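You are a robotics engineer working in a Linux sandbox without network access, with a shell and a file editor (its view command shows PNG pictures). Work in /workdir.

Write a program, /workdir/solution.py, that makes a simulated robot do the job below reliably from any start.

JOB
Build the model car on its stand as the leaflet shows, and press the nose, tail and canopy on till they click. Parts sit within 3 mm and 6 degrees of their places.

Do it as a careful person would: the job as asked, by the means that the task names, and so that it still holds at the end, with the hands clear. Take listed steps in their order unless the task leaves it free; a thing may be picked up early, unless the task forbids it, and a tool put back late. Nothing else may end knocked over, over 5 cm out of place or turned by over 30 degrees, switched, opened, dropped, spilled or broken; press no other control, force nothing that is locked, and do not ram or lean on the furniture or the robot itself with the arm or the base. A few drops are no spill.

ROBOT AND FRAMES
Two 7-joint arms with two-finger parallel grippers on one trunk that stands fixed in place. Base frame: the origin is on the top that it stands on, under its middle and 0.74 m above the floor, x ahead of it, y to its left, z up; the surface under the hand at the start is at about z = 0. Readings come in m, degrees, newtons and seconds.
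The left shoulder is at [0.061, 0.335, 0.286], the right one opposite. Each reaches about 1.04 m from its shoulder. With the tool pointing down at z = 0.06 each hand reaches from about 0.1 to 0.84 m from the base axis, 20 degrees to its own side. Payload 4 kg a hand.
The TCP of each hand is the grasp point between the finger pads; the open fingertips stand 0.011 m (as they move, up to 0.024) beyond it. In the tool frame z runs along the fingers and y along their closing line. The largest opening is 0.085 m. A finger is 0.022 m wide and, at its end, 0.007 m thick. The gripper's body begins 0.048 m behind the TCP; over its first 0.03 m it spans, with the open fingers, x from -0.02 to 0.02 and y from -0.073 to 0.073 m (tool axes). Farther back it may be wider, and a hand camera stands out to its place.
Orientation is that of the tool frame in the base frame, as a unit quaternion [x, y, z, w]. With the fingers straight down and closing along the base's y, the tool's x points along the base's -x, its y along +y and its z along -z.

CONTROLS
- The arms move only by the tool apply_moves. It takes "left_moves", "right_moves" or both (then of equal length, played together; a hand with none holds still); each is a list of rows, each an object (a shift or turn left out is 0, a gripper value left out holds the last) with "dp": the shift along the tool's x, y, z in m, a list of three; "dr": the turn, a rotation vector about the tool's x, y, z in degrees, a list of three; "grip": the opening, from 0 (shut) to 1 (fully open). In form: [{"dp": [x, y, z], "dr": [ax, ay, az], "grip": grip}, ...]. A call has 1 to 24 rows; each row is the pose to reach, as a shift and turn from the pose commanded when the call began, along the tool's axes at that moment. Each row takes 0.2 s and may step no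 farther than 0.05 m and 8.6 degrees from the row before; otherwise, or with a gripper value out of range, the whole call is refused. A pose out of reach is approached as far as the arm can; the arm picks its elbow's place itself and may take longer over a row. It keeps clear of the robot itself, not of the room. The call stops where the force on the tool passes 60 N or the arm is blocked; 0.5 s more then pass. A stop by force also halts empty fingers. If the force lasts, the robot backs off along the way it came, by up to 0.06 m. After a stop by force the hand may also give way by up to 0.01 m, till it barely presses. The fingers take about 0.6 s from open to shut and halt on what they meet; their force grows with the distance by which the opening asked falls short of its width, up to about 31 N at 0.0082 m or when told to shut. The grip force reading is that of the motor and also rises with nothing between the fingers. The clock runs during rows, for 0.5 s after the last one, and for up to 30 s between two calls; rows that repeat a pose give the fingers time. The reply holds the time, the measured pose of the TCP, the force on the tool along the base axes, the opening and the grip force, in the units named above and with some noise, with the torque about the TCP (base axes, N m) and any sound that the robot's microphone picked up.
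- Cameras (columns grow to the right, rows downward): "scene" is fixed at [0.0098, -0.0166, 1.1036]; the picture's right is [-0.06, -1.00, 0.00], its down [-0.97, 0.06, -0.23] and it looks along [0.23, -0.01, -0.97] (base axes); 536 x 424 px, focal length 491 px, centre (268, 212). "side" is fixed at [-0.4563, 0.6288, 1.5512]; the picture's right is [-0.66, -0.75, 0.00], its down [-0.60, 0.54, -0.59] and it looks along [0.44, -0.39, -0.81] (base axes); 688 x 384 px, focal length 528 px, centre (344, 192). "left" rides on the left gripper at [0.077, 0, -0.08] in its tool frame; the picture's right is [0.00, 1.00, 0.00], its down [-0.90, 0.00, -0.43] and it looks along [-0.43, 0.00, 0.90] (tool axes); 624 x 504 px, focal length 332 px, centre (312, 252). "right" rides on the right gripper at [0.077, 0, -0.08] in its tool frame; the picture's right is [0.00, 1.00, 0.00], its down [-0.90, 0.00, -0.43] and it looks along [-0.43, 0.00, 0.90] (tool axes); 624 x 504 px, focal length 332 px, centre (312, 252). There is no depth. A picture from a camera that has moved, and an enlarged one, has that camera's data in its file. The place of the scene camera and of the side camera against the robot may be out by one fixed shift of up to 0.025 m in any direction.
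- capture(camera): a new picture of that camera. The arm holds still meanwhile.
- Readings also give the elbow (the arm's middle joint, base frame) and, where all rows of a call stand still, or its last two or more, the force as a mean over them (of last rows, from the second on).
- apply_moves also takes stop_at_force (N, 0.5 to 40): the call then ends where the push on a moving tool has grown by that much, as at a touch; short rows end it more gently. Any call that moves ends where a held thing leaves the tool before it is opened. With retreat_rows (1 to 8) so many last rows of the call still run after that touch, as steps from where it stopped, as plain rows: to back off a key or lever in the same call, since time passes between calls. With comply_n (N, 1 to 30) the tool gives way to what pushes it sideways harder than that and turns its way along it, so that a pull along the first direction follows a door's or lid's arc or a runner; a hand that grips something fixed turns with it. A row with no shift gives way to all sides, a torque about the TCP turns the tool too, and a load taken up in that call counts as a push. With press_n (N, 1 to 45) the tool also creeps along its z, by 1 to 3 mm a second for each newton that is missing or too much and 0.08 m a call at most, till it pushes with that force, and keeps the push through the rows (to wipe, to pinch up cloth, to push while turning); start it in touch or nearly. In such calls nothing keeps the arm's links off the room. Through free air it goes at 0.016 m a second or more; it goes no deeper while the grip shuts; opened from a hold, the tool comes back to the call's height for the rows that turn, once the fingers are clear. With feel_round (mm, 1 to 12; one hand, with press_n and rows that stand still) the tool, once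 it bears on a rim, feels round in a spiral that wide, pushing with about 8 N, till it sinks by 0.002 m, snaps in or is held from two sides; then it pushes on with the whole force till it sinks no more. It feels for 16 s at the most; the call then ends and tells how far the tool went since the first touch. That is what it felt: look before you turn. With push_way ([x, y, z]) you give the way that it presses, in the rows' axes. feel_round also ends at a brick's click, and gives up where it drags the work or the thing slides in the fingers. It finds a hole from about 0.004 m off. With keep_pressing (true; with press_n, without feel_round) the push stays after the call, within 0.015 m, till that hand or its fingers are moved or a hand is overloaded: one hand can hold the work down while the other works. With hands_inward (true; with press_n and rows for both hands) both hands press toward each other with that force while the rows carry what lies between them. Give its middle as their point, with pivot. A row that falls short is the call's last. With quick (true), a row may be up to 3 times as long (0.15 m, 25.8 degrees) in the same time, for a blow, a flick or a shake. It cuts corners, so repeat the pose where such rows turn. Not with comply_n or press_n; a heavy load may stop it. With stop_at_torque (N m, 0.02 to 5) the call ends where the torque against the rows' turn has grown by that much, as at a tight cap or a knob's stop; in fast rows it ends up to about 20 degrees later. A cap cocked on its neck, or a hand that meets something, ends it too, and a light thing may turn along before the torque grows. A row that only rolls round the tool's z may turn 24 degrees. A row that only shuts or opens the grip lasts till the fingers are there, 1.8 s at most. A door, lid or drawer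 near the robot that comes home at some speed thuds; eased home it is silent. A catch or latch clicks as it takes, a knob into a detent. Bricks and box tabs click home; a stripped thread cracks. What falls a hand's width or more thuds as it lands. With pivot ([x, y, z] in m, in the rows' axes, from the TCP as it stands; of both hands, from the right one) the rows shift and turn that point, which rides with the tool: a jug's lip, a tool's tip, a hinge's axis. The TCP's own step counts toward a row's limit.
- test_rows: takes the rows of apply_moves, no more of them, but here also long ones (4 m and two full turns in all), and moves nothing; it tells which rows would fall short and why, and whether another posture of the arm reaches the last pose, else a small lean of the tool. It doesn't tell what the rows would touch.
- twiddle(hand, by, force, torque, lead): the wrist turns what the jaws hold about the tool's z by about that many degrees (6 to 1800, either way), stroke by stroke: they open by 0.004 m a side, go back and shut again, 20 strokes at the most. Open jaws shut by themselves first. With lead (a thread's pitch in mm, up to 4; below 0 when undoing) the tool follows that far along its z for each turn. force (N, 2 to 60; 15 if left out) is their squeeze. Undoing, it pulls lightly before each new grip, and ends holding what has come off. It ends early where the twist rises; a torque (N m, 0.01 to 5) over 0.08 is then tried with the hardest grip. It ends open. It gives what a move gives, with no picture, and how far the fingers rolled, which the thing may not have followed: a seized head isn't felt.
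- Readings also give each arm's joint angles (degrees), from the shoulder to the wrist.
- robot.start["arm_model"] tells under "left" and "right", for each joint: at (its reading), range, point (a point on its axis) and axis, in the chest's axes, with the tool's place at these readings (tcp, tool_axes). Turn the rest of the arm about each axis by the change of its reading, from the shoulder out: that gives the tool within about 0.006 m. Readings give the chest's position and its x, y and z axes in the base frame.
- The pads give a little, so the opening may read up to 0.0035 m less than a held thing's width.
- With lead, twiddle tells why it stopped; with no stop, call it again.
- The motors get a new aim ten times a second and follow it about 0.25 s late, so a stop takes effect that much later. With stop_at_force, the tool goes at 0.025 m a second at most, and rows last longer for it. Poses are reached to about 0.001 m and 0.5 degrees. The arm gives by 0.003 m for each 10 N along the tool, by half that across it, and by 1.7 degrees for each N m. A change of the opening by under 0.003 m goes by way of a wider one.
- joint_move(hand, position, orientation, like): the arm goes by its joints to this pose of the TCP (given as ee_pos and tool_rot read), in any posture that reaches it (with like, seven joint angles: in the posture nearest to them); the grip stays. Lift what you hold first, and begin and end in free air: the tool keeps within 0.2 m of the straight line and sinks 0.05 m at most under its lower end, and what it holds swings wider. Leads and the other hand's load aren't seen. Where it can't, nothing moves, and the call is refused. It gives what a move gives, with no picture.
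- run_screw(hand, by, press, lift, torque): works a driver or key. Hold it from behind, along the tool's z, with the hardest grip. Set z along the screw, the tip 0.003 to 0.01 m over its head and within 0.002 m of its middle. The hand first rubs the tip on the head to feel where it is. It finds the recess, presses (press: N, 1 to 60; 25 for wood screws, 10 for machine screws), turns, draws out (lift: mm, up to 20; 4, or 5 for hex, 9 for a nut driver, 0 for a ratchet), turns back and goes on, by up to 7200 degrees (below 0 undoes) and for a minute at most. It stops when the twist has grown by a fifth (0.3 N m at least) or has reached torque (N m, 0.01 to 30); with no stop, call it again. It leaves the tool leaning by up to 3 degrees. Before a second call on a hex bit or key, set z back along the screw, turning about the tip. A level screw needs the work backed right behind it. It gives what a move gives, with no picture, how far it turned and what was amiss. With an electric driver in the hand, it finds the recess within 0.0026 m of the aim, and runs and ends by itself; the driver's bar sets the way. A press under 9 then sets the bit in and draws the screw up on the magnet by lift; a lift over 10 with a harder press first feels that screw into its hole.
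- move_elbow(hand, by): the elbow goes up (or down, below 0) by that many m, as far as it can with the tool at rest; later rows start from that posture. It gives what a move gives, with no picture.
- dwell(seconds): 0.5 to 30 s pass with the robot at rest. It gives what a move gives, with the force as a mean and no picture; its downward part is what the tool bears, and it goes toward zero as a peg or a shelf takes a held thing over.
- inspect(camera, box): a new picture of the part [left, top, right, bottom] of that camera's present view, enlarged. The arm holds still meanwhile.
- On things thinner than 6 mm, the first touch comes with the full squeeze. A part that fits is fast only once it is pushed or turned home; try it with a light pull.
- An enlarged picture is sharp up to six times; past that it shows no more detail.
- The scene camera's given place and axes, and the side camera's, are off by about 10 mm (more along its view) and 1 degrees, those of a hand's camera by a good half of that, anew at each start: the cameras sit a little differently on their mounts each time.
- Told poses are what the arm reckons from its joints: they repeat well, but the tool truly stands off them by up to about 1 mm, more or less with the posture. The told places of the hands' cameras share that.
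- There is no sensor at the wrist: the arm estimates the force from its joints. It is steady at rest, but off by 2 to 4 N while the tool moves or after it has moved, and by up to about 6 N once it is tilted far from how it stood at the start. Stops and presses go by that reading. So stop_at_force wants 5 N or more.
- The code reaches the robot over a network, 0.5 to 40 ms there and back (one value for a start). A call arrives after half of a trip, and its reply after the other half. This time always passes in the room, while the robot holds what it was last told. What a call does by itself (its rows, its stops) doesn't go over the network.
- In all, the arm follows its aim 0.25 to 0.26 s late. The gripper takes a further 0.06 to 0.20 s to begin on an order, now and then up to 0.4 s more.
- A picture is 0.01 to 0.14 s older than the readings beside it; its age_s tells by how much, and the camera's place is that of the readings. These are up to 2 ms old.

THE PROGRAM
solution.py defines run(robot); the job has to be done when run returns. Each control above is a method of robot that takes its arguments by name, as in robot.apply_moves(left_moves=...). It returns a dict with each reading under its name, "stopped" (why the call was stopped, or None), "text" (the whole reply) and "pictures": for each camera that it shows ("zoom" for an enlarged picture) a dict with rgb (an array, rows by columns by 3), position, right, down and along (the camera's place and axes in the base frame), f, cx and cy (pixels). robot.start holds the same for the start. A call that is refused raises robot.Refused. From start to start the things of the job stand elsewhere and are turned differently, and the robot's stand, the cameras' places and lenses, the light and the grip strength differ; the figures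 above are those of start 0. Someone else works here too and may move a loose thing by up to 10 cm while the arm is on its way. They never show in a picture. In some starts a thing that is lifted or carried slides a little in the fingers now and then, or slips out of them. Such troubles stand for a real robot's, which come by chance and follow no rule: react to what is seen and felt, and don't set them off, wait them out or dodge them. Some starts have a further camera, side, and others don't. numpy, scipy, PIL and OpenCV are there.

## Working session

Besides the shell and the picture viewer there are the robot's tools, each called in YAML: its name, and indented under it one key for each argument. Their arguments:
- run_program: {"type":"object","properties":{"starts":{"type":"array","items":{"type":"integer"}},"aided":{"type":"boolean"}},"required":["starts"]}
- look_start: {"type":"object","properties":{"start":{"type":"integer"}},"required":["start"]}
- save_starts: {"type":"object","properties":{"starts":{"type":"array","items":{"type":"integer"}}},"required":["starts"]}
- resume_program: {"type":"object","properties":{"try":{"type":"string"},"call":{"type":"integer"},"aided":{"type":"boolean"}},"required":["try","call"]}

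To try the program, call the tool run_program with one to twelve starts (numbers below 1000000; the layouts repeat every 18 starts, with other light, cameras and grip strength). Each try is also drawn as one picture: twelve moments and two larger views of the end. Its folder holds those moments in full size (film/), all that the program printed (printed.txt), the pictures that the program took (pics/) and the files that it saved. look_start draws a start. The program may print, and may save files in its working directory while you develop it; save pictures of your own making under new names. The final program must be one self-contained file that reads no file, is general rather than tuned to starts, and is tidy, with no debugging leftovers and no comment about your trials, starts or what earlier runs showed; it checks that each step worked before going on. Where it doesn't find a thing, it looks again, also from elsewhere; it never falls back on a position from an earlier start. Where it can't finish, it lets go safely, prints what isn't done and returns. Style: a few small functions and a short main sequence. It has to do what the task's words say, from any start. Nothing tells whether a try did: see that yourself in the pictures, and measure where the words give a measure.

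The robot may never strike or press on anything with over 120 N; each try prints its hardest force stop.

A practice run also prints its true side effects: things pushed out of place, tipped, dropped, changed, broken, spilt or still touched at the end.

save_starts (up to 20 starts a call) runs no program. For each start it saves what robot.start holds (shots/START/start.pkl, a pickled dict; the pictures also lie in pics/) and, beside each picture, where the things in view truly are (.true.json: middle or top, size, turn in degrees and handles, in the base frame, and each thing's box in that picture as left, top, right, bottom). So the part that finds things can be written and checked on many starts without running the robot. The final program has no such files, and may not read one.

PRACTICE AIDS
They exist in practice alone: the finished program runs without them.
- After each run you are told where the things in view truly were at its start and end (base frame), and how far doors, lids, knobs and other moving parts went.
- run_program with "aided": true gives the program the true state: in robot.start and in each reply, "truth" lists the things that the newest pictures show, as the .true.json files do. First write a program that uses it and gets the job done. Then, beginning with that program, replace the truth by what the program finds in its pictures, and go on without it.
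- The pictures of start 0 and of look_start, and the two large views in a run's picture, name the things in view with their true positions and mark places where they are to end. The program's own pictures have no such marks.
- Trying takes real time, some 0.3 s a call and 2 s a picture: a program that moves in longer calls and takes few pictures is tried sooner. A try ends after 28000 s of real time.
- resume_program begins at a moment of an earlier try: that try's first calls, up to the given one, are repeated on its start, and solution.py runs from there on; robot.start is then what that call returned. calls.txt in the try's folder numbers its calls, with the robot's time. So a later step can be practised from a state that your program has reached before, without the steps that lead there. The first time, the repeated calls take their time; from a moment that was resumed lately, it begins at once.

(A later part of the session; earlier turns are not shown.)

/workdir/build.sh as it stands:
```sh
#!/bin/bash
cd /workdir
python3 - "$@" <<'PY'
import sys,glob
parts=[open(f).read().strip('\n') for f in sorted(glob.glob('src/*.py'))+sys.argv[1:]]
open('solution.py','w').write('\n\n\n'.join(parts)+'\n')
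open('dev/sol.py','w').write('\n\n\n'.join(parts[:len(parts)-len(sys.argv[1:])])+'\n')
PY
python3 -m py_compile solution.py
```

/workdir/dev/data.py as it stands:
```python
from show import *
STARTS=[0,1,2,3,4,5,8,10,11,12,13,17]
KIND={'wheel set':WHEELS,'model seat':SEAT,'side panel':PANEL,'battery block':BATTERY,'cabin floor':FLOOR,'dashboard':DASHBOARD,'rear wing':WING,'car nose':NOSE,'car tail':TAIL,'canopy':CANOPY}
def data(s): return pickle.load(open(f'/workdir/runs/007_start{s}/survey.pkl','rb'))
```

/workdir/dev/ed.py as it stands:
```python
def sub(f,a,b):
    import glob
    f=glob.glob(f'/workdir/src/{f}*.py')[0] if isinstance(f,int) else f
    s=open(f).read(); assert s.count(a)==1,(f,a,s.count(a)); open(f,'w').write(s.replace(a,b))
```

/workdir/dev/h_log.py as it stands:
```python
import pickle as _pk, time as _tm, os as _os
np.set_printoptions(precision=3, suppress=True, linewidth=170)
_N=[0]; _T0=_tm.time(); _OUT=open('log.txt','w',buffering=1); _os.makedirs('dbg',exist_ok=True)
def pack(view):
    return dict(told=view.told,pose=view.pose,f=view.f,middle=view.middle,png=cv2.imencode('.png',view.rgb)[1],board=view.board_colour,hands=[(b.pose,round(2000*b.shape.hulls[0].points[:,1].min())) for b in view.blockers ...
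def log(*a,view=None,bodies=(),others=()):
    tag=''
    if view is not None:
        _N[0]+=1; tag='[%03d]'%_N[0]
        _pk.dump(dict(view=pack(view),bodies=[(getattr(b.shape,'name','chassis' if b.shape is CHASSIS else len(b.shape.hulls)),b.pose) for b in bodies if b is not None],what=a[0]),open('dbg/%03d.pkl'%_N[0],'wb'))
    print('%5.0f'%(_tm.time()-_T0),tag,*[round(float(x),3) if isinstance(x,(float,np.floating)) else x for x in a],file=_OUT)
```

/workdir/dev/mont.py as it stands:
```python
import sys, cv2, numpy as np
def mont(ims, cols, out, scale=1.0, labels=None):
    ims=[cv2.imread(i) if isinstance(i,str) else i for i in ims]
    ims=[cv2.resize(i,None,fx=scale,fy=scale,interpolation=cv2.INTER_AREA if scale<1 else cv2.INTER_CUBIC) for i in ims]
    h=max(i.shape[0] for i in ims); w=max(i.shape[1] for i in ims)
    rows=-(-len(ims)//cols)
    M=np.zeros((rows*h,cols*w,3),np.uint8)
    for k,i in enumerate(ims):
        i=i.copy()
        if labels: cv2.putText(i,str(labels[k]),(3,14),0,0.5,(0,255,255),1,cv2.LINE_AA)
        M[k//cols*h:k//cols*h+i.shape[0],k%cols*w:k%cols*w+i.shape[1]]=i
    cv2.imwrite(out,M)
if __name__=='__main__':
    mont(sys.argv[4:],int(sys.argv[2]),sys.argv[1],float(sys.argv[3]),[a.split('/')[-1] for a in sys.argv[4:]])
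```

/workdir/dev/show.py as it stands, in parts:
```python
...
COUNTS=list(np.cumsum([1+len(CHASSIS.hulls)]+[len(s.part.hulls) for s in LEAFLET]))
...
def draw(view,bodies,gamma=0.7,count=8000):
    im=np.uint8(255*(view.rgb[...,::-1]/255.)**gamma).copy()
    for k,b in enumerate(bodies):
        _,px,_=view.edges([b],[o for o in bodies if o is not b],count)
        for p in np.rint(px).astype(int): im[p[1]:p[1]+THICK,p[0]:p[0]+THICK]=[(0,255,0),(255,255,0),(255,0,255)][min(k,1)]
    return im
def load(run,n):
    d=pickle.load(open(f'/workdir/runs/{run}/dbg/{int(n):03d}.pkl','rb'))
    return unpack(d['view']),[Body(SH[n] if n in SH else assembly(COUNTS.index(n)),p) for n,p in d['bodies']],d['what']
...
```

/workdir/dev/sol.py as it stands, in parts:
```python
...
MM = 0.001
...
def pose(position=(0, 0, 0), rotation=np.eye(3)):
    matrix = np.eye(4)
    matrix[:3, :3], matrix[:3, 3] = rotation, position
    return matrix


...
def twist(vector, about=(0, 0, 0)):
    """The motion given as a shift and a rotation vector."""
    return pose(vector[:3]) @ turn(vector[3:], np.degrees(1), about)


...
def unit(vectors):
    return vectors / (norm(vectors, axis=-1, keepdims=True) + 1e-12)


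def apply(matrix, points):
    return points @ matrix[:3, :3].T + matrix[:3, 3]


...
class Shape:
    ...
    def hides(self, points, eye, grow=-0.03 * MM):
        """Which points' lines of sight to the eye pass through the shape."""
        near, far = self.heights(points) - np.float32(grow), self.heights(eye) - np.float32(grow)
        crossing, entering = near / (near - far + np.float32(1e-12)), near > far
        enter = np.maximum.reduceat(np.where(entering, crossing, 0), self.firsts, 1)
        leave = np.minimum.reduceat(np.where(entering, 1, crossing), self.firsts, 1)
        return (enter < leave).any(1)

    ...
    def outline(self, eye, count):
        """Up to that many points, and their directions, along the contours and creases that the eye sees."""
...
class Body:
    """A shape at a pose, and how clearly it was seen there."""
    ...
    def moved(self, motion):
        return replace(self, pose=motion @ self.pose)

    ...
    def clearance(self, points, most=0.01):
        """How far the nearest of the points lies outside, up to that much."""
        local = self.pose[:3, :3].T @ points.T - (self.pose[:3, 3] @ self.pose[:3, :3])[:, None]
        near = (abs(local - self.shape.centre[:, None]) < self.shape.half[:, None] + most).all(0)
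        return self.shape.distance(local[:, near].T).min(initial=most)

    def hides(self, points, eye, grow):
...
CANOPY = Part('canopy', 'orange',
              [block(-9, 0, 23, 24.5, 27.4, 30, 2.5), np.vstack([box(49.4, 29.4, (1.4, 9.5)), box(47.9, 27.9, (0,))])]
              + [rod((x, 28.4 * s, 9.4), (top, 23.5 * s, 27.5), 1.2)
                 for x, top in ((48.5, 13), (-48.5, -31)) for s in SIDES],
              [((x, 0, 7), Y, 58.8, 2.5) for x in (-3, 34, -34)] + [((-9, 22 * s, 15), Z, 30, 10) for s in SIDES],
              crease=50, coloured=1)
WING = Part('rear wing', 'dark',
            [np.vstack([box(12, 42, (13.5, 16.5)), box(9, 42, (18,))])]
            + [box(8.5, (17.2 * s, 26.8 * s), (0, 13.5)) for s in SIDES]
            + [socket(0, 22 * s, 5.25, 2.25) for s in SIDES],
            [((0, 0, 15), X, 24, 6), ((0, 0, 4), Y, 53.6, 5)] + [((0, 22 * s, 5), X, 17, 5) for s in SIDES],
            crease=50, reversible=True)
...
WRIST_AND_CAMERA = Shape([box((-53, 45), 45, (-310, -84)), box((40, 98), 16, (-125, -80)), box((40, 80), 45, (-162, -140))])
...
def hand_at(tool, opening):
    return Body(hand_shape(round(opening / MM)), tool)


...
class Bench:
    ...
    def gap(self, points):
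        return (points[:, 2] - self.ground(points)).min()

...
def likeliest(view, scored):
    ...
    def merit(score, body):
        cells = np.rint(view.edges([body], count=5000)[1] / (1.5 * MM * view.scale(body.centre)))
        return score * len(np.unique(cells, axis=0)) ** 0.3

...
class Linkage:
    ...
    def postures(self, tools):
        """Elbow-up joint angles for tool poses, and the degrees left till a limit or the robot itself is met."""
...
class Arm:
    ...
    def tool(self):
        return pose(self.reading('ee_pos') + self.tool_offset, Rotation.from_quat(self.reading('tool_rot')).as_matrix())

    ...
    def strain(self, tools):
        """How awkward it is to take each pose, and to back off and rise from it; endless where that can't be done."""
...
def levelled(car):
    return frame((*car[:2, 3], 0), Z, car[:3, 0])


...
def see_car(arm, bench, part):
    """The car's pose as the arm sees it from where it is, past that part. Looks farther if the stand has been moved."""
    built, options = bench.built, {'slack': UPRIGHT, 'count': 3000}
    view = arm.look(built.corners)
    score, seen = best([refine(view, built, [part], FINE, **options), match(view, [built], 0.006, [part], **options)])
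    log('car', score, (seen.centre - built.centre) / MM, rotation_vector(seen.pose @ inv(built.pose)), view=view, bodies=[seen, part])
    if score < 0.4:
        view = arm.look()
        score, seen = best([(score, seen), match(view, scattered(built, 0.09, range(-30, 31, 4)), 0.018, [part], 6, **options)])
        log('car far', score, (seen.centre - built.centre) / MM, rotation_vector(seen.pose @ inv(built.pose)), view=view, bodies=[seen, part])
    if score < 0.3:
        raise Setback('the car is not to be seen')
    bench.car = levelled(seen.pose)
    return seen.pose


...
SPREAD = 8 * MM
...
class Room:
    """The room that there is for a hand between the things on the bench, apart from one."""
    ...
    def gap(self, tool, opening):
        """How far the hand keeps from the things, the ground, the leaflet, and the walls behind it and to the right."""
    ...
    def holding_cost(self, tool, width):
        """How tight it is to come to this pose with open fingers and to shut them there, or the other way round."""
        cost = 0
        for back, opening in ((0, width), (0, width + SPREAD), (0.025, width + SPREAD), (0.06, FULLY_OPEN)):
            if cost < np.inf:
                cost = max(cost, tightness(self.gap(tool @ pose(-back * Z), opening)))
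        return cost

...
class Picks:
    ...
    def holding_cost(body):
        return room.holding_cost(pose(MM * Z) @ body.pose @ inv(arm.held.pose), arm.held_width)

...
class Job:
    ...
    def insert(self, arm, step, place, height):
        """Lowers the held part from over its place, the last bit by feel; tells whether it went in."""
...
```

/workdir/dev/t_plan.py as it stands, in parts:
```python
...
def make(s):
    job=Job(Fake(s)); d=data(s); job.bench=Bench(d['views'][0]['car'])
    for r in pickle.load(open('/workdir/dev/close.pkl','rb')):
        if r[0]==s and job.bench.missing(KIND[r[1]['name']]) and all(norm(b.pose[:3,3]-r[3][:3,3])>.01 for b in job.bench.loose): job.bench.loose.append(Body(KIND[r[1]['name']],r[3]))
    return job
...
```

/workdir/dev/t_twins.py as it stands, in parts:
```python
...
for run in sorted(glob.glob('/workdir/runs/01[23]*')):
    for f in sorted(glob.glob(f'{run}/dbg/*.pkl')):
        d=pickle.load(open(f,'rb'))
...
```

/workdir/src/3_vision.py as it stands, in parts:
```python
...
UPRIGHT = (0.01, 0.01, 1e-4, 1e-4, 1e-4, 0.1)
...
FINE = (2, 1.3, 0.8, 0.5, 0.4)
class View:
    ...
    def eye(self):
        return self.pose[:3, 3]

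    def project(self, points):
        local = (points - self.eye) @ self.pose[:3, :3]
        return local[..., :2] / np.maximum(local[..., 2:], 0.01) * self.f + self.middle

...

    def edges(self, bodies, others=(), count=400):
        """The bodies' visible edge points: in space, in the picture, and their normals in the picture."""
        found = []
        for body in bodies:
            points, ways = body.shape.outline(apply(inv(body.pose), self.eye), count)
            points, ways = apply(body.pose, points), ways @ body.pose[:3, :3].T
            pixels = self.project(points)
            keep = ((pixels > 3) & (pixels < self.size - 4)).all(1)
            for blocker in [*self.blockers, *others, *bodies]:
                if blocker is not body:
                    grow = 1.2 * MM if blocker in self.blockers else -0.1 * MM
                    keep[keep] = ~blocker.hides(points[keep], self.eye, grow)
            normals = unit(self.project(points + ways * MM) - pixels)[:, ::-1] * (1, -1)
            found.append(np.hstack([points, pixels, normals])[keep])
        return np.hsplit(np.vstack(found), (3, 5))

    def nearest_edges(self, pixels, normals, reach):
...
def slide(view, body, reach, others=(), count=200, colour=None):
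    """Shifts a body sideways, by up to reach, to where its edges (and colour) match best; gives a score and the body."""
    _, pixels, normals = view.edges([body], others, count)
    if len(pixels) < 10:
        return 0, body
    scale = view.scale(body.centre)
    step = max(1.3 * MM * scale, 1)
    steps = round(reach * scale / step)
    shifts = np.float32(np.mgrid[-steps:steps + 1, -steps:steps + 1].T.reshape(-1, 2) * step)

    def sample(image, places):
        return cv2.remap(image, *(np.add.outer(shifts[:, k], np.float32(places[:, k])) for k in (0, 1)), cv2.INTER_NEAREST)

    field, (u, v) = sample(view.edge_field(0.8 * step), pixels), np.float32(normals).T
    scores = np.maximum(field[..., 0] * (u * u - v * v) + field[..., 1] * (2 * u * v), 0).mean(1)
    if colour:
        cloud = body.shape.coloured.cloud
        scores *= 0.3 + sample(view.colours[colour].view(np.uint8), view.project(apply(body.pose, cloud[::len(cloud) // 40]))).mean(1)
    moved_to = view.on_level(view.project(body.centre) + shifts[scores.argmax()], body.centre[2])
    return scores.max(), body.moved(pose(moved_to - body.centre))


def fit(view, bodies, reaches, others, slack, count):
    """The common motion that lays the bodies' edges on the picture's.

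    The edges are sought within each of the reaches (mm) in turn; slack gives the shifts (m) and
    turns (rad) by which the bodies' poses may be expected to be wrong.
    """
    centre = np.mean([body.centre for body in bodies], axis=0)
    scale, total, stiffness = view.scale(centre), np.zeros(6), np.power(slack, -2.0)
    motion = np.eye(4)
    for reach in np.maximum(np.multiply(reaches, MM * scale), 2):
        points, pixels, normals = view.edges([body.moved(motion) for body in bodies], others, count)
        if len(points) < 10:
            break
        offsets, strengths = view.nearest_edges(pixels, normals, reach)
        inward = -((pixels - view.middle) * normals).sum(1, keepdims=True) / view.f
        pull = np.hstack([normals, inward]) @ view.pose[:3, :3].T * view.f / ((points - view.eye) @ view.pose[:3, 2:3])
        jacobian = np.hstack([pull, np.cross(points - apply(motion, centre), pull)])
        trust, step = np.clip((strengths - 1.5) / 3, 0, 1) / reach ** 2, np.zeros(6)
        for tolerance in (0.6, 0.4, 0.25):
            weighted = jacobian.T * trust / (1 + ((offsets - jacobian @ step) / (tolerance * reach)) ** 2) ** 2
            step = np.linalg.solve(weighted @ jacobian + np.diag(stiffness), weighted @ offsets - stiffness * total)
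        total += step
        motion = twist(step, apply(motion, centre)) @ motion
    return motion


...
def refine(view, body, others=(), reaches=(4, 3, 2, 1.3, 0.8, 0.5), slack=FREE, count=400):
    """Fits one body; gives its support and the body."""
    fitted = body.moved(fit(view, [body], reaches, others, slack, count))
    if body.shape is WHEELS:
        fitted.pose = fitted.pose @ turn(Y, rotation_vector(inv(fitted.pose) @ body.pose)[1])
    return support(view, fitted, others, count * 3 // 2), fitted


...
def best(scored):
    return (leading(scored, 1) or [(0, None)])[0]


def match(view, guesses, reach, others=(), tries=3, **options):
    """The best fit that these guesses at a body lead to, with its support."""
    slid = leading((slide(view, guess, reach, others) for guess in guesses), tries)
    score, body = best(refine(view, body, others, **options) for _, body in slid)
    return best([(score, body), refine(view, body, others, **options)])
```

```bash
cd /workdir; python3 - <<'E'
import re,glob,numpy as np
np.set_printoptions(precision=3,suppress=True)
for arm in ('left','right'):
    R=[]
    for f in glob.glob('runs/014*/log.txt'):
        for l in open(f):
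            if ' elbow '+arm in l:
                R.append([float(x) for x in re.findall(r'-?\d+\.\d*',l)])
    R=np.array(R); d=R[:,:3]-R[:,3:]
    print(arm,len(R),'real y range',R[:,1].min(),R[:,1].max(),'diff pct',np.percentile(d,[0,5,50,95,100],axis=0).T)
    if arm=='right': print(R[np.argsort(R[:,1])[:12]])
E
cat > dev/t_carre.py <<'E'
from show import *
# re-run see_car's two candidates on logged views, starting from the previous car view's pose
for run in sorted(glob.glob('/workdir/runs/'+sys.argv[1])):
    prev=None; out=[]
    for f in sorted(glob.glob(f'{run}/dbg/*.pkl')):
        d=pickle.load(open(f,'rb'))
        if d['what']!='car': continue
        v,(c,p),_=load(os.path.basename(run),f[-7:-4]); k=COUNTS.index(d['bodies'][0][0])
        if prev is not None and k>=9:
            built=Body(c.shape,levelled(prev)); o=dict(slack=UPRIGHT,count=3000)
            a=refine(v,built,[p],FINE,**o); b=match(v,[built],0.006,[p],**o)
            dd=norm(a[1].centre-b[1].centre)/MM
            if dd>0.25 or max(a[0],b[0])<0.5: out.append('%s k%d n%d fine %.2f %.1f match %.2f %.1f'%(f[-7:-4],k,len(v.edges([built],[p],4500)[0]),a[0],norm(a[1].centre-built.centre)/MM,b[0],norm(b[1].centre-built.centre)/MM))
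        prev=c.pose
    print(run[-8:],' | '.join(out),flush=True)
E
cd dev; OMP_NUM_THREADS=1 python3 t_carre.py '014*' > /tmp/a.txt & OMP_NUM_THREADS=1 python3 t_carre.py '013*'; wait; cat /tmp/a.txt
```

```text
left 196 real y range -0.016 0.539 diff pct [[-0.102 -0.058  0.038  0.164  0.218]
 [-0.17  -0.049  0.026  0.112  0.194]
 [-0.12  -0.072 -0.011  0.     0.001]]
right 197 real y range -0.453 0.014 diff pct [[-0.151 -0.099  0.008  0.086  0.147]
 [-0.135 -0.05  -0.001  0.101  0.196]
 [-0.087 -0.051 -0.003  0.     0.001]]
[[ 0.206 -0.453  0.661  0.174 -0.416  0.682]
 [-0.049 -0.439  0.677 -0.038 -0.304  0.694]
 [ 0.303 -0.426  0.616  0.238 -0.301  0.666]
 [ 0.242 -0.425  0.653  0.19  -0.307  0.685]
 [ 0.249 -0.412  0.653  0.199 -0.409  0.675]
 [ 0.12  -0.408  0.695  0.13  -0.397  0.695]
 [ 0.138 -0.388  0.695  0.13  -0.397  0.695]
 [ 0.111 -0.377  0.701  0.114 -0.373  0.701]
 [ 0.112 -0.376  0.701  0.114 -0.373  0.701]
 [ 0.213 -0.375  0.675  0.166 -0.333  0.693]
 [ 0.113 -0.374  0.701  0.114 -0.373  0.701]
 [ 0.116 -0.372  0.701  0.114 -0.374  0.701]]
_start14 132 k11 n328 fine 0.55 0.4 match 0.43 2.9 | 134 k11 n210 fine 0.53 0.9 match 0.79 2.7 | 136 k11 n621 fine 0.52 1.1 match 0.66 2.0 | 143 k12 n951 fine 0.45 0.5 match 0.45 0.6 | 145 k12 n765 fine 0.49 0.1 match 0.50 0.1 | 146 k12 n998 fine 0.48 0.0 match 0.48 0.1
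_start15 
_start16 
4_start6 
4_start7 133 k11 n252 fine 0.56 0.3 match 0.38 3.3 | 141 k11 n398 fine 0.48 0.1 match 0.47 0.1
4_start9 121 k10 n1146 fine 0.66 0.3 match 0.62 0.5 | 130 k11 n284 fine 0.56 0.3 match 0.33 1.8Traceback (most recent call last):
  File "/workdir/dev/t_carre.py", line 8, in <module>
    v,(c,p),_=load(os.path.basename(run),f[-7:-4]); k=COUNTS.index(d['bodies'][0][0])
              ~~~~^^^^^^^^^^^^^^^^^^^^^^^^^^^^^^^^
  File "/workdir/dev/show.py", line 23, in load
    return unpack(d['view']),[Body(SH[n] if n in SH else assembly(COUNTS.index(n)),p) for n,p in d['bodies']],d['what']
                                                                  ~~~~~~~~~~~~^^^
ValueError: 37 is not in list
```

```bash
cd /workdir && grep -E "\[1(2[5-9]|3[0-9])\]|lowered" runs/014_start14/log.txt | tail -18 | sed -E 's/ +/ /g' | cut -c1-150; OMP_NUM_THREADS=1 python3 dev/show.py 014_start14 2 1.2 132 135 136 137
```

```text
 635 lowered 6.0 [0.075 0.091 5.79 ] [ 0.9 2. -1.4]
 641 [125] car 0.63 [ 0.345 -0.022 -0.015] [ 0. 0. -0.057]
 642 [126] mounted tail 0.436 [-0.614 0.453 0.165] [-0.028 0.009 -0.13 ] 0.803 [-0.327 0.431 1.219]
 656 [127] car 0.635 [-0.166 0.387 -0.012] [ 0. 0. -0.038]
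 658 [128] mounted tail 0.79 [-0.047 0.325 -0.008] [ 0.013 -0.004 -0.062] 0.798 [-0.032 0.314 0.044]
 665 [129] before pick 0.712 [ 0.639 -0.445 -0. ] [ 0. -0. 0.068]
 673 [130] held 0.962 [-0.13 -0.21 0.869] [-0.189 0.319 -0.112]
 678 [131] held 0.896 [-0.313 0.449 0.261] [0.252 0.023 0.268]
 680 [132] car 0.522 [ 0.383 -2.823 0.002] [-0. -0. 0.018]
 684 [133] held 0.928 [ 0.098 -0.193 0.108] [-0.308 -0.229 -0.139]
 686 [134] car 0 [-0.159 0.913 -0.011] [ 0. -0. 0.123]
 693 [135] car far 0.774 [-0.16 2.735 -0.007] [0. 0. 0.131]
 699 lowered 2.5 [ 0.005 -0.012 3.102] [ 0.5 2. -1.6]
 703 [136] car 0.634 [-0.238 0.19 0.016] [-0. 0. 0.036]
 704 [137] mounted canopy 0.571 [ 0.337 0.186 -0.05 ] [ 0.055 -0.006 0.175] 0.918 [ 0.043 -0.595 1.694]
 716 [138] car 0.638 [-0.031 -0.316 0.009] [-0. 0. -0.143]
 717 [139] mounted canopy 0.858 [0.003 0.228 0.298] [-0.107 -0.035 0.25 ] 0.866 [0.175 0.25 0.676]
 746 lowered 0.0 [0.283 0.368 0.29 ] [-0.1 2.4 2.2]
```

View /workdir/v/a.png

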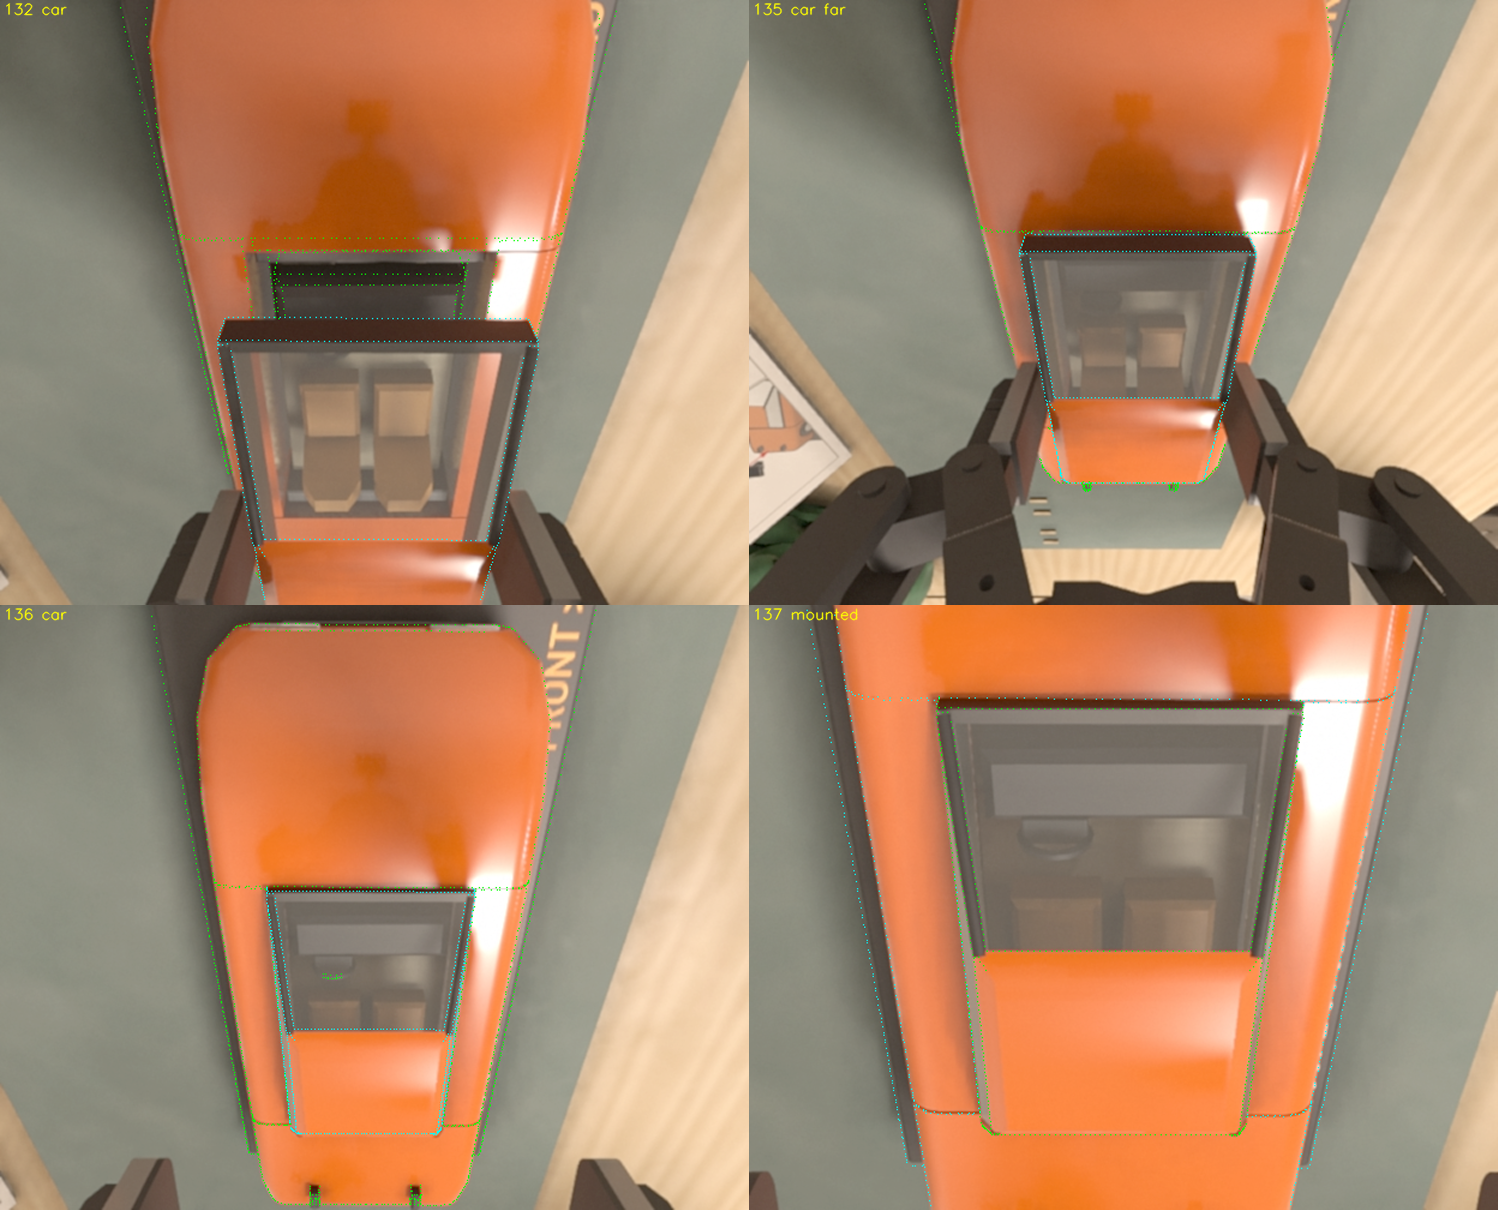

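```bash
cd /workdir && PYTHONPATH=dev python3 - <<'E'
from ed import sub
sub(6,"""    score, seen = best([refine(view, built, [part], FINE, **options), match(view, [built], 0.006, [part], **options)])
""","""    moved_score, moved = match(view, [built], 0.006, [part], **options)
    score, seen = best([refine(view, built, [part], FINE, **options), (moved_score - 0.08, moved)])
""")
sub(3,'''    def edges(self, bodies, others=(), count=400):
        """The bodies' visible edge points: in space, in the picture, and their normals in the picture."""
        found = []
        for body in bodies:
            points, ways = body.shape.outline(apply(inv(body.pose), self.eye), count)
            points, ways = apply(body.pose, points), ways @ body.pose[:3, :3].T
            pixels = self.project(points)
            keep = ((pixels > 3) & (pixels < self.size - 4)).all(1)
            for blocker in [*self.blockers, *others, *bodies]:
                if blocker is not body:
                    grow = 1.2 * MM if blocker in self.blockers else -0.1 * MM
                    keep[keep] = ~blocker.hides(points[keep], self.eye, grow)
            normals = unit(self.project(points + ways * MM) - pixels)[:, ::-1] * (1, -1)
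            found.append(np.hstack([points, pixels, normals])[keep])
        return np.hsplit(np.vstack(found), (3, 5))
''','''    def edges(self, body, others, count):
        """The body's edge points that the others don't hide: in space, in the picture, and their normals in the picture."""
        points, ways = body.shape.outline(apply(inv(body.pose), self.eye), count)
        points, ways = apply(body.pose, points), ways @ body.pose[:3, :3].T
        pixels = self.project(points)
        keep = ((pixels > 3) & (pixels < self.size - 4)).all(1)
        for blocker in [*self.blockers, *others]:
            keep[keep] = ~blocker.hides(points[keep], self.eye, 1.2 * MM if blocker in self.blockers else -0.1 * MM)
        normals = unit(self.project(points + ways * MM) - pixels)[:, ::-1] * (1, -1)
        return points[keep], pixels[keep], normals[keep]
''')
sub(3,"""    _, pixels, normals = view.edges([body], others, count)
    if len(pixels) < 10""","""    _, pixels, normals = view.edges(body, others, count)
    if len(pixels) < 10""")
sub(3,"view.edges([body], others, count)","view.edges(body, others, count)")
sub(3,'''def fit(view, bodies, reaches, others, slack, count):
    """The common motion that lays the bodies' edges on the picture's.
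''','''def fit(view, body, reaches, others, slack, count):
    """The body, moved so that its edges lie on the picture's.
''')
sub(3,'''    turns (rad) by which the bodies' poses may be expected to be wrong.
    """
    centre = np.mean([body.centre for body in bodies], axis=0)
    scale, total, stiffness = view.scale(centre), np.zeros(6), np.power(slack, -2.0)
    motion = np.eye(4)
''','''    turns (rad) by which its pose may be expected to be wrong.
    """
    scale, total, stiffness = view.scale(body.centre), np.zeros(6), np.power(slack, -2.0)
''')
sub(3,"view.edges([body.moved(motion) for body in bodies], others, count)","view.edges(body, others, count)")
sub(3,"np.cross(points - apply(motion, centre), pull)","np.cross(points - body.centre, pull)")
sub(3,"""        motion = twist(step, apply(motion, centre)) @ motion
    return motion""","""        body = body.moved(twist(step, body.centre))
    return body""")
sub(3,"fitted = body.moved(fit(view, [body], reaches, others, slack, count))","fitted = fit(view, body, reaches, others, slack, count)")
sub(4,"view.edges([body], count=5000)","view.edges(body, (), 5000)")
sub('dev/show.py',"view.edges([b],","view.edges(b,")
sub('dev/t_carre.py',"v.edges([built],","v.edges(built,")
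E
./build.sh dev/h_log.py; cat > /tmp/t2.py <<'E'
import sys; sys.path.insert(0,'/workdir/dev')
from t_plan import *
job=make(11); B=job.bench; B.done=11; B.loose=[b for b in B.loose if b.shape in (CANOPY,WING)]
b=[b for b in B.loose if b.shape is CANOPY][0]; print(b.pose, B.board[:3,3]); room=Room(B,b)
for g in CANOPY.grasps:
    t=b.pose@g.tool
    if t[2,2]>-0.5 or g.cost>8: continue
    sp=[a.linkage.postures([t])[1][0] for a in job.arms]
    st=[a.strain([t])[0] for a in job.arms]
    if max(sp)<-3: continue
    h=hand_at(t,g.width+SPREAD); w=Body(WRIST_AND_CAMERA,t)
    print('%4.1f w%2.0f'%(g.cost,g.width/MM),g.tool[:3,3].round(3)/MM,t[:3,2].round(2),'cam',t[:2,0].round(1),np.round(sp),np.round(st),'gnd %.1f hand %.1f wr %.1f'%(B.gap(h.corners)/MM,h.clearance(room.points)/MM,w.clearance(room.points)/MM),'%.1f'%room.holding_cost(t,g.width))
E
cd dev; OMP_NUM_THREADS=1 python3 /tmp/t2.py | sed -E 's/ +/ /g' | head -70
```

```text
[[ 0.175 0.939 -0.295 0.191]
 [-0.983 0.184 0. -0.346]
 [ 0.055 0.29 0.955 0.011]
 [ 0. 0. 0. 1. ]] [0.304 0.006 0. ]
 1.9 w59 [-15. 0. 19.] [ 0.33 -0.7 -0.64] cam [0.1 0.7] [ 3. -4.] [25. inf] gnd -2.9 hand -10.6 wr -1.9 inf
 1.9 w59 [-15. 0. 19.] [ 0.33 -0.7 -0.64] cam [-0.1 -0.7] [ 3. -4.] [25. inf] gnd -2.9 hand -10.6 wr -2.4 inf
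 3.1 w59 [-16. 0. 20.] [ 0.33 -0.7 -0.64] cam [0.1 0.7] [ 3. -3.] [inf inf] gnd -1.9 hand -10.3 wr -1.9 inf
 3.1 w59 [-16. 0. 20.] [ 0.33 -0.7 -0.64] cam [-0.1 -0.7] [ 3. -3.] [inf inf] gnd -1.9 hand -10.3 wr -2.4 inf
 4.4 w59 [-17. 0. 21.] [ 0.33 -0.7 -0.64] cam [0.1 0.7] [ 3. -3.] [inf inf] gnd -1.0 hand -10.1 wr -1.9 inf
 4.4 w59 [-17. 0. 21.] [ 0.33 -0.7 -0.64] cam [-0.1 -0.7] [ 3. -3.] [inf inf] gnd -1.0 hand -10.1 wr -2.4 inf
 6.6 w59 [-19. 0. 23.] [ 0.33 -0.7 -0.64] cam [0.1 0.7] [ 3. -3.] [inf inf] gnd 0.3 hand -9.8 wr -1.8 inf
 6.6 w59 [-19. 0. 23.] [ 0.33 -0.7 -0.64] cam [-0.1 -0.7] [ 3. -3.] [inf inf] gnd 0.3 hand -9.8 wr -0.9 inf
 2.1 w59 [-12. 0. 22.] [ 0.34 -0.49 -0.8 ] cam [-0. 0.9] [ 3. -18.] [21. inf] gnd -0.9 hand -18.1 wr -13.4 inf
 2.1 w59 [-12. 0. 22.] [ 0.34 -0.49 -0.8 ] cam [ 0. -0.9] [ 3. -18.] [21. inf] gnd -0.9 hand -18.1 wr -10.9 inf
 3.6 w59 [-12. 0. 23.] [ 0.34 -0.49 -0.8 ] cam [-0. 0.9] [ 3. -18.] [21. inf] gnd 0.3 hand -18.1 wr -13.4 inf
 3.6 w59 [-12. 0. 23.] [ 0.34 -0.49 -0.8 ] cam [ 0. -0.9] [ 3. -18.] [21. inf] gnd 0.3 hand -18.1 wr -10.5 inf
 5.0 w59 [-13. 0. 24.] [ 0.34 -0.49 -0.8 ] cam [-0. 0.9] [ 3. -18.] [21. inf] gnd 1.5 hand -18.1 wr -13.4 inf
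 5.0 w59 [-13. 0. 24.] [ 0.34 -0.49 -0.8 ] cam [ 0. -0.9] [ 3. -18.] [21. inf] gnd 1.5 hand -18.1 wr -10.5 inf
 1.5 w59 [ 9. 0. 19.] [ 0.09 0.69 -0.71] cam [-0.3 0.7] [-90. 3.] [inf inf] gnd -2.1 hand 10.0 wr 10.0 inf
 1.5 w59 [ 9. 0. 19.] [ 0.09 0.69 -0.71] cam [ 0.3 -0.7] [-90. 3.] [inf 10.] gnd -2.1 hand 10.0 wr 10.0 inf
 2.6 w59 [10. 0. 20.] [ 0.09 0.69 -0.71] cam [-0.3 0.7] [-90. 4.] [inf inf] gnd -1.0 hand 10.0 wr 10.0 inf
 2.6 w59 [10. 0. 20.] [ 0.09 0.69 -0.71] cam [ 0.3 -0.7] [-90. 4.] [inf 10.] gnd -1.0 hand 10.0 wr 10.0 inf
 3.8 w59 [11. 0. 21.] [ 0.09 0.69 -0.71] cam [-0.3 0.7] [-90. 4.] [inf inf] gnd 0.1 hand 10.0 wr 10.0 inf
 3.8 w59 [11. 0. 21.] [ 0.09 0.69 -0.71] cam [ 0.3 -0.7] [-90. 4.] [inf 10.] gnd 0.1 hand 10.0 wr 10.0 inf
 5.7 w59 [13. 0. 23.] [ 0.09 0.69 -0.71] cam [-0.3 0.7] [-90. 4.] [inf inf] gnd 1.5 hand 10.0 wr 10.0 inf
 5.7 w59 [13. 0. 23.] [ 0.09 0.69 -0.71] cam [ 0.3 -0.7] [-90. 4.] [inf 9.] gnd 1.5 hand 10.0 wr 10.0 inf
 1.1 w59 [12. 0. 16.] [-0. 0.85 -0.53] cam [-0.3 0.5] [-90. 9.] [inf inf] gnd -3.8 hand 10.0 wr 10.0 inf
 1.1 w59 [12. 0. 16.] [-0. 0.85 -0.53] cam [ 0.3 -0.5] [-90. 16.] [inf 5.] gnd -3.8 hand 10.0 wr 10.0 inf
 1.9 w59 [13. 0. 16.] [-0. 0.85 -0.53] cam [-0.3 0.5] [-90. 9.] [inf inf] gnd -3.0 hand 10.0 wr 10.0 inf
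 1.9 w59 [13. 0. 16.] [-0. 0.85 -0.53] cam [ 0.3 -0.5] [-90. 16.] [inf 5.] gnd -3.0 hand 10.0 wr 10.0 inf
 2.6 w59 [14. 0. 17.] [-0. 0.85 -0.53] cam [-0.3 0.5] [-90. 9.] [inf inf] gnd -2.2 hand 10.0 wr 10.0 inf
 2.6 w59 [14. 0. 17.] [-0. 0.85 -0.53] cam [ 0.3 -0.5] [-90. 17.] [inf 5.] gnd -2.2 hand 10.0 wr 10.0 inf
 3.7 w59 [16. 0. 18.] [-0. 0.85 -0.53] cam [-0.3 0.5] [-90. 8.] [inf inf] gnd -1.1 hand 10.0 wr 10.0 inf
 3.7 w59 [16. 0. 18.] [-0. 0.85 -0.53] cam [ 0.3 -0.5] [-90. 17.] [inf 5.] gnd -1.1 hand 10.0 wr 10.0 inf
 5.0 w59 [18. 0. 19.] [-0. 0.85 -0.53] cam [-0.3 0.5] [-90. 8.] [inf inf] gnd -0.1 hand 10.0 wr 10.0 inf
 5.0 w59 [18. 0. 19.] [-0. 0.85 -0.53] cam [ 0.3 -0.5] [-90. 17.] [inf 5.] gnd -0.1 hand 10.0 wr 10.0 inf
 6.8 w59 [19. 0. 20.] [-0. 0.85 -0.53] cam [-0.3 0.5] [-90. 8.] [inf inf] gnd 1.0 hand 10.0 wr 10.0 inf
 6.8 w59 [19. 0. 20.] [-0. 0.85 -0.53] cam [ 0.3 -0.5] [-90. 17.] [inf 5.] gnd 1.0 hand 10.0 wr 10.0 inf
 4.3 w59 [22. 0. 19.] [ 0.33 -0.7 -0.64] cam [0.1 0.7] [ 3. -10.] [23. inf] gnd -0.9 hand -14.7 wr -10.5 inf
 4.3 w59 [22. 0. 19.] [ 0.33 -0.7 -0.64] cam [-0.1 -0.7] [ 3. -10.] [23. inf] gnd -0.9 hand -14.7 wr -8.2 inf
 5.6 w59 [21. 0. 20.] [ 0.33 -0.7 -0.64] cam [0.1 0.7] [ 3. -10.] [23. inf] gnd 0.1 hand -16.1 wr -10.5 inf
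 5.6 w59 [21. 0. 20.] [ 0.33 -0.7 -0.64] cam [-0.1 -0.7] [ 3. -10.] [23. inf] gnd 0.1 hand -16.1 wr -9.0 inf
 7.3 w59 [20. 0. 21.] [ 0.33 -0.7 -0.64] cam [0.1 0.7] [ 3. -10.] [23. inf] gnd 1.0 hand -16.9 wr -10.5 inf
 7.3 w59 [20. 0. 21.] [ 0.33 -0.7 -0.64] cam [-0.1 -0.7] [ 3. -10.] [23. inf] gnd 1.0 hand -16.9 wr -10.5 inf
 5.2 w59 [46. 0. 19.] [ 0.09 0.69 -0.71] cam [-0.3 0.7] [-90. 10.] [inf inf] gnd -0.0 hand 10.0 wr 10.0 inf
 5.2 w59 [46. 0. 19.] [ 0.09 0.69 -0.71] cam [ 0.3 -0.7] [-90. 10.] [inf 5.] gnd -0.0 hand 10.0 wr 10.0 inf
 6.7 w59 [47. 0. 20.] [ 0.09 0.69 -0.71] cam [-0.3 0.7] [-90. 10.] [inf inf] gnd 1.0 hand 10.0 wr 10.0 inf
 6.7 w59 [47. 0. 20.] [ 0.09 0.69 -0.71] cam [ 0.3 -0.7] [-90. 10.] [inf 5.] gnd 1.0 hand 10.0 wr 10.0 inf
 4.4 w59 [49. 0. 16.] [-0. 0.85 -0.53] cam [-0.3 0.5] [-90. 5.] [inf inf] gnd -1.8 hand 10.0 wr 10.0 inf
 4.4 w59 [49. 0. 16.] [-0. 0.85 -0.53] cam [ 0.3 -0.5] [-90. 23.] [inf 4.] gnd -1.8 hand 10.0 wr 10.0 inf
 5.3 w59 [50. 0. 16.] [-0. 0.85 -0.53] cam [-0.3 0.5] [-90. 5.] [inf inf] gnd -1.0 hand 10.0 wr 10.0 inf
 5.3 w59 [50. 0. 16.] [-0. 0.85 -0.53] cam [ 0.3 -0.5] [-90. 23.] [inf 4.] gnd -1.0 hand 10.0 wr 10.0 inf
 6.6 w59 [51. 0. 17.] [-0. 0.85 -0.53] cam [-0.3 0.5] [-90. 5.] [inf inf] gnd -0.2 hand 10.0 wr 10.0 inf
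 6.6 w59 [51. 0. 17.] [-0. 0.85 -0.53] cam [ 0.3 -0.5] [-90. 23.] [inf 4.] gnd -0.2 hand 10.0 wr 10.0 inf
 4.9 w59 [-46. 0. 19.] [ 0.33 -0.7 -0.64] cam [0.1 0.7] [3. 2.] [inf inf] gnd -4.6 hand -1.2 wr 8.0 inf
 4.9 w59 [-46. 0. 19.] [ 0.33 -0.7 -0.64] cam [-0.1 -0.7] [3. 2.] [inf inf] gnd -4.6 hand -1.2 wr 5.3 inf
 6.1 w59 [-47. 0. 20.] [ 0.33 -0.7 -0.64] cam [0.1 0.7] [3. 2.] [inf inf] gnd -3.6 hand -0.5 wr 8.0 inf
 6.1 w59 [-47. 0. 20.] [ 0.33 -0.7 -0.64] cam [-0.1 -0.7] [3. 2.] [inf inf] gnd -3.6 hand -0.5 wr 5.3 inf
 5.8 w59 [-43. 0. 22.] [ 0.34 -0.49 -0.8 ] cam [-0. 0.9] [ 3. -12.] [19. inf] gnd -2.6 hand -7.6 wr -4.7 inf
 5.8 w59 [-43. 0. 22.] [ 0.34 -0.49 -0.8 ] cam [ 0. -0.9] [ 3. -12.] [19. inf] gnd -2.6 hand -7.6 wr -7.1 inf
 7.7 w59 [-43. 0. 23.] [ 0.34 -0.49 -0.8 ] cam [-0. 0.9] [ 3. -12.] [19. inf] gnd -1.4 hand -7.4 wr -4.7 inf
 7.7 w59 [-43. 0. 23.] [ 0.34 -0.49 -0.8 ] cam [ 0. -0.9] [ 3. -12.] [19. inf] gnd -1.4 hand -7.4 wr -8.6 inf
 4.4 w59 [-22. 0. 19.] [ 0.09 0.69 -0.71] cam [-0.3 0.7] [-90. -2.] [inf inf] gnd -3.7 hand -1.4 wr 4.0 inf
 4.4 w59 [-22. 0. 19.] [ 0.09 0.69 -0.71] cam [ 0.3 -0.7] [-90. -2.] [inf inf] gnd -3.7 hand -1.4 wr 3.8 inf
 5.5 w59 [-21. 0. 20.] [ 0.09 0.69 -0.71] cam [-0.3 0.7] [-90. -2.] [inf inf] gnd -2.7 hand -1.4 wr 4.0 inf
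 5.5 w59 [-21. 0. 20.] [ 0.09 0.69 -0.71] cam [ 0.3 -0.7] [-90. -2.] [inf inf] gnd -2.7 hand -1.4 wr 3.8 inf
 6.8 w59 [-20. 0. 21.] [ 0.09 0.69 -0.71] cam [-0.3 0.7] [-90. -2.] [inf inf] gnd -1.6 hand -1.4 wr 4.0 inf
 6.8 w59 [-20. 0. 21.] [ 0.09 0.69 -0.71] cam [ 0.3 -0.7] [-90. -2.] [inf inf] gnd -1.6 hand -1.4 wr 3.9 inf
 3.4 w59 [-19. 0. 16.] [-0. 0.85 -0.53] cam [-0.3 0.5] [-90. 11.] [inf inf] gnd -5.5 hand 3.1 wr 10.0 inf
 3.4 w59 [-19. 0. 16.] [-0. 0.85 -0.53] cam [ 0.3 -0.5] [-90. 11.] [inf 6.] gnd -5.5 hand 3.1 wr 10.0 inf
```

```bash
cd /workdir && f(){ grep -E "$2" runs/$1/log.txt | sed -E 's/ +/ /g' | cut -c1-120 | head -${3:-8}; echo; }; f 014_start6 "found cabin|PLAN cabin"; f 014_start16 "found rear|PLAN rear"; f 013_start10 "found wheel|PLAN wheel"; awk '$1>=170 && $1<=256' runs/014_start7/log.txt | sed -E 's/ +/ /g' | cut -c1-110 | grep -v elbow; f 014_start15 "found batt|PLAN batt|found dash|PLAN dash|stopped" 14; cat dev/t_grid.py
```

```text
 81 [013] found cabin floor 0.095 [0.132 0.04 0.008] [ 0. -0. 1.]
 161 [027] found cabin floor 0.717 [0.145 0.059 0.014] [-0.093 0.08 0.992]
 299 PLAN cabin floor right 1.163 0.054 [ 0.26 0. -0.966] 0 197.5
 315 [058] found cabin floor 0.845 [0.091 0.063 0.008] [ 0. -0. 1.]
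 315 PLAN cabin floor right 4.716 0.054 [ 0.26 0. -0.966] 0 249.0

 126 [020] found rear wing 0.676 [ 0.464 -0.408 0.014] [-0.103 -0.157 0.982]
 670 PLAN rear wing right 2.498 0.024 [ 0. 0. -1.] 0 551.6
 690 [144] found rear wing 0.842 [ 0.463 -0.399 0.015] [-0.007 -0.245 0.969]
 690 PLAN rear wing right 1.243 0.024 [ 0. 0.259 -0.966] 0 623.9

 129 [028] found wheel set 0.896 [0.387 0.455 0.017] [-0. 0. 1.]
 134 [030] found wheel set 0.807 [0.21 0.401 0.023] [0.276 0.145 0.95 ]
 135 PLAN wheel set left 1.968 0.012 [ 0. 0. -1.] 0 107.2
 159 PLAN wheel set left 7.84 0.012 [ 0. -0.5 -0.866] 0 138.9
 166 [041] found wheel set 0.763 [0.25 0.469 0.018] [-0. -0. 1.]
 167 PLAN wheel set left 2.323 0.012 [ 0. 0.259 -0.966] 0 149.2

 171 [035] found cabin floor 0.697 [0.293 0.438 0.015] [-0.107 0.108 0.988]
 172 PLAN wheel set left 2.923 0.012 [ 0. 0. -1.] 0 118.0
 177 [036] before pick 0.73 [-0.009 -0.158 0.007] [ 0.834 -12.241 -0.193]
 218 gripped 0.012 0.012 22.6 [-1.1 0.8 -0.3] [ 0.152 -0.189 -0.078]
 233 [037] held 0.935 [-0.023 0.186 -0.315] [-0. 0.146 -0.05 ]
 240 [038] held 0.866 [-0.064 -0.028 -0.115] [ 0. -0.106 0.066]
 242 [039] car 0.652 [ 0.007 0.192 -0.078] [-0. -0. -0.109]
 246 [040] held 0.857 [ 0.092 0.246 -0.23 ] [-0.001 0.241 0.062]
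 247 [041] car 0.743 [0.169 0.294 0.08 ] [ 0. -0. 0.038]
 249 lowered 4.5 [-0.136 0.361 4.062] [-0.3 1.4 1.1]
 253 [042] car 0.646 [-0.066 -0.075 -0.012] [-0. -0. -0.047]
 254 [043] mounted wheel set 0.811 [0.043 0.156 0.055] [ 0.039 -0. -0.085] 0.817 [-0.037 0.141 0.218]
 255 PLAN wheel set left 2.323 0.012 [ 0. 0.259 -0.966] 0 158.1
 156 [023] found battery block 0.723 [0.197 0.188 0.017] [-0. 0. 1.]
 214 [031] found dashboard 0.781 [0.252 0.374 0.022] [-0. 0. 1.]
 285 PLAN battery block right 2.126 0.036 [ 0.001 0. -1. ] 0 86.7
 300 stopped right stopped in row 9 (right hand): the held thing left the tool; the commanded pose is now the measured o
 309 [051] found battery block 0.768 [0.262 0.172 0.017] [ 0. -0. 1.]
 318 PLAN battery block right 2.126 0.036 [ 0.001 0. -1. ] 0 232.4
 457 PLAN dashboard left 2.283 0.048 [-0.258 0. -0.966] 0 382.7
 473 stopped left stopped in row 15 (left hand): the held thing left the tool; the commanded pose is now the measured on
 478 [088] found dashboard 0.773 [0.356 0.214 0.022] [-0. -0. 1.]
 479 PLAN dashboard right 0.789 0.048 [ 0.001 0. -1. ] 0 355.0

from t_plan import *
from multiprocessing import Pool
def one(a):
    s,k,upright=a; rng=np.random.default_rng(k); job=make(s); B=job.bench; st=LEAFLET[k]; B.done=k; rows=[]
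    for x in np.arange(0.52,0.07,-0.06):
        r=''
        for y in np.arange(0.5,-0.51,-0.1):
            ups=[u for u in st.part.rests if (u[2]>0.9)==upright] or [Z]
            b=resting(st.part,ups[rng.integers(len(ups))],rng.uniform(0,360)); b=b.moved(pose(np.array([x,y+B.car[1,3],0.1])-b.centre)); b=b.moved(pose(-Z*B.gap(b.cloud)))
            B.loose=[]; 
            if B.ground(b.cloud).max()>0.02 or b.clearance(ROBOT_FEET)<0.003 or min(norm(b.centre[:2]-c) for c in ((0,0),(.06,.335),(.06,-.335)))<0.06: r+=' '; continue
            B.loose=[b]
            for arm in job.arms: arm.held=None
            try: o=play(job,st)
            except Setback: o='X!!'
            r+='N' if 'NONE' in o else 'L' if 'LOOP' in o else 'X' if '!!' in o else 's' if 'SHIFT' in o else 'h' if 'HAND' in o else 'u' if 'UP' in o else '.'
        rows.append(r)
    return [st.part.name[:11].ljust(11)]+rows
if __name__=='__main__':
    for s in map(int,sys.argv[2:]):
        res=Pool(2).map(one,[(s,k,sys.argv[1]=='up') for k in (1,2,3,5,6,8,9,10,11,12)],1)
        for line in zip(*res): print('|'.join(line))
```

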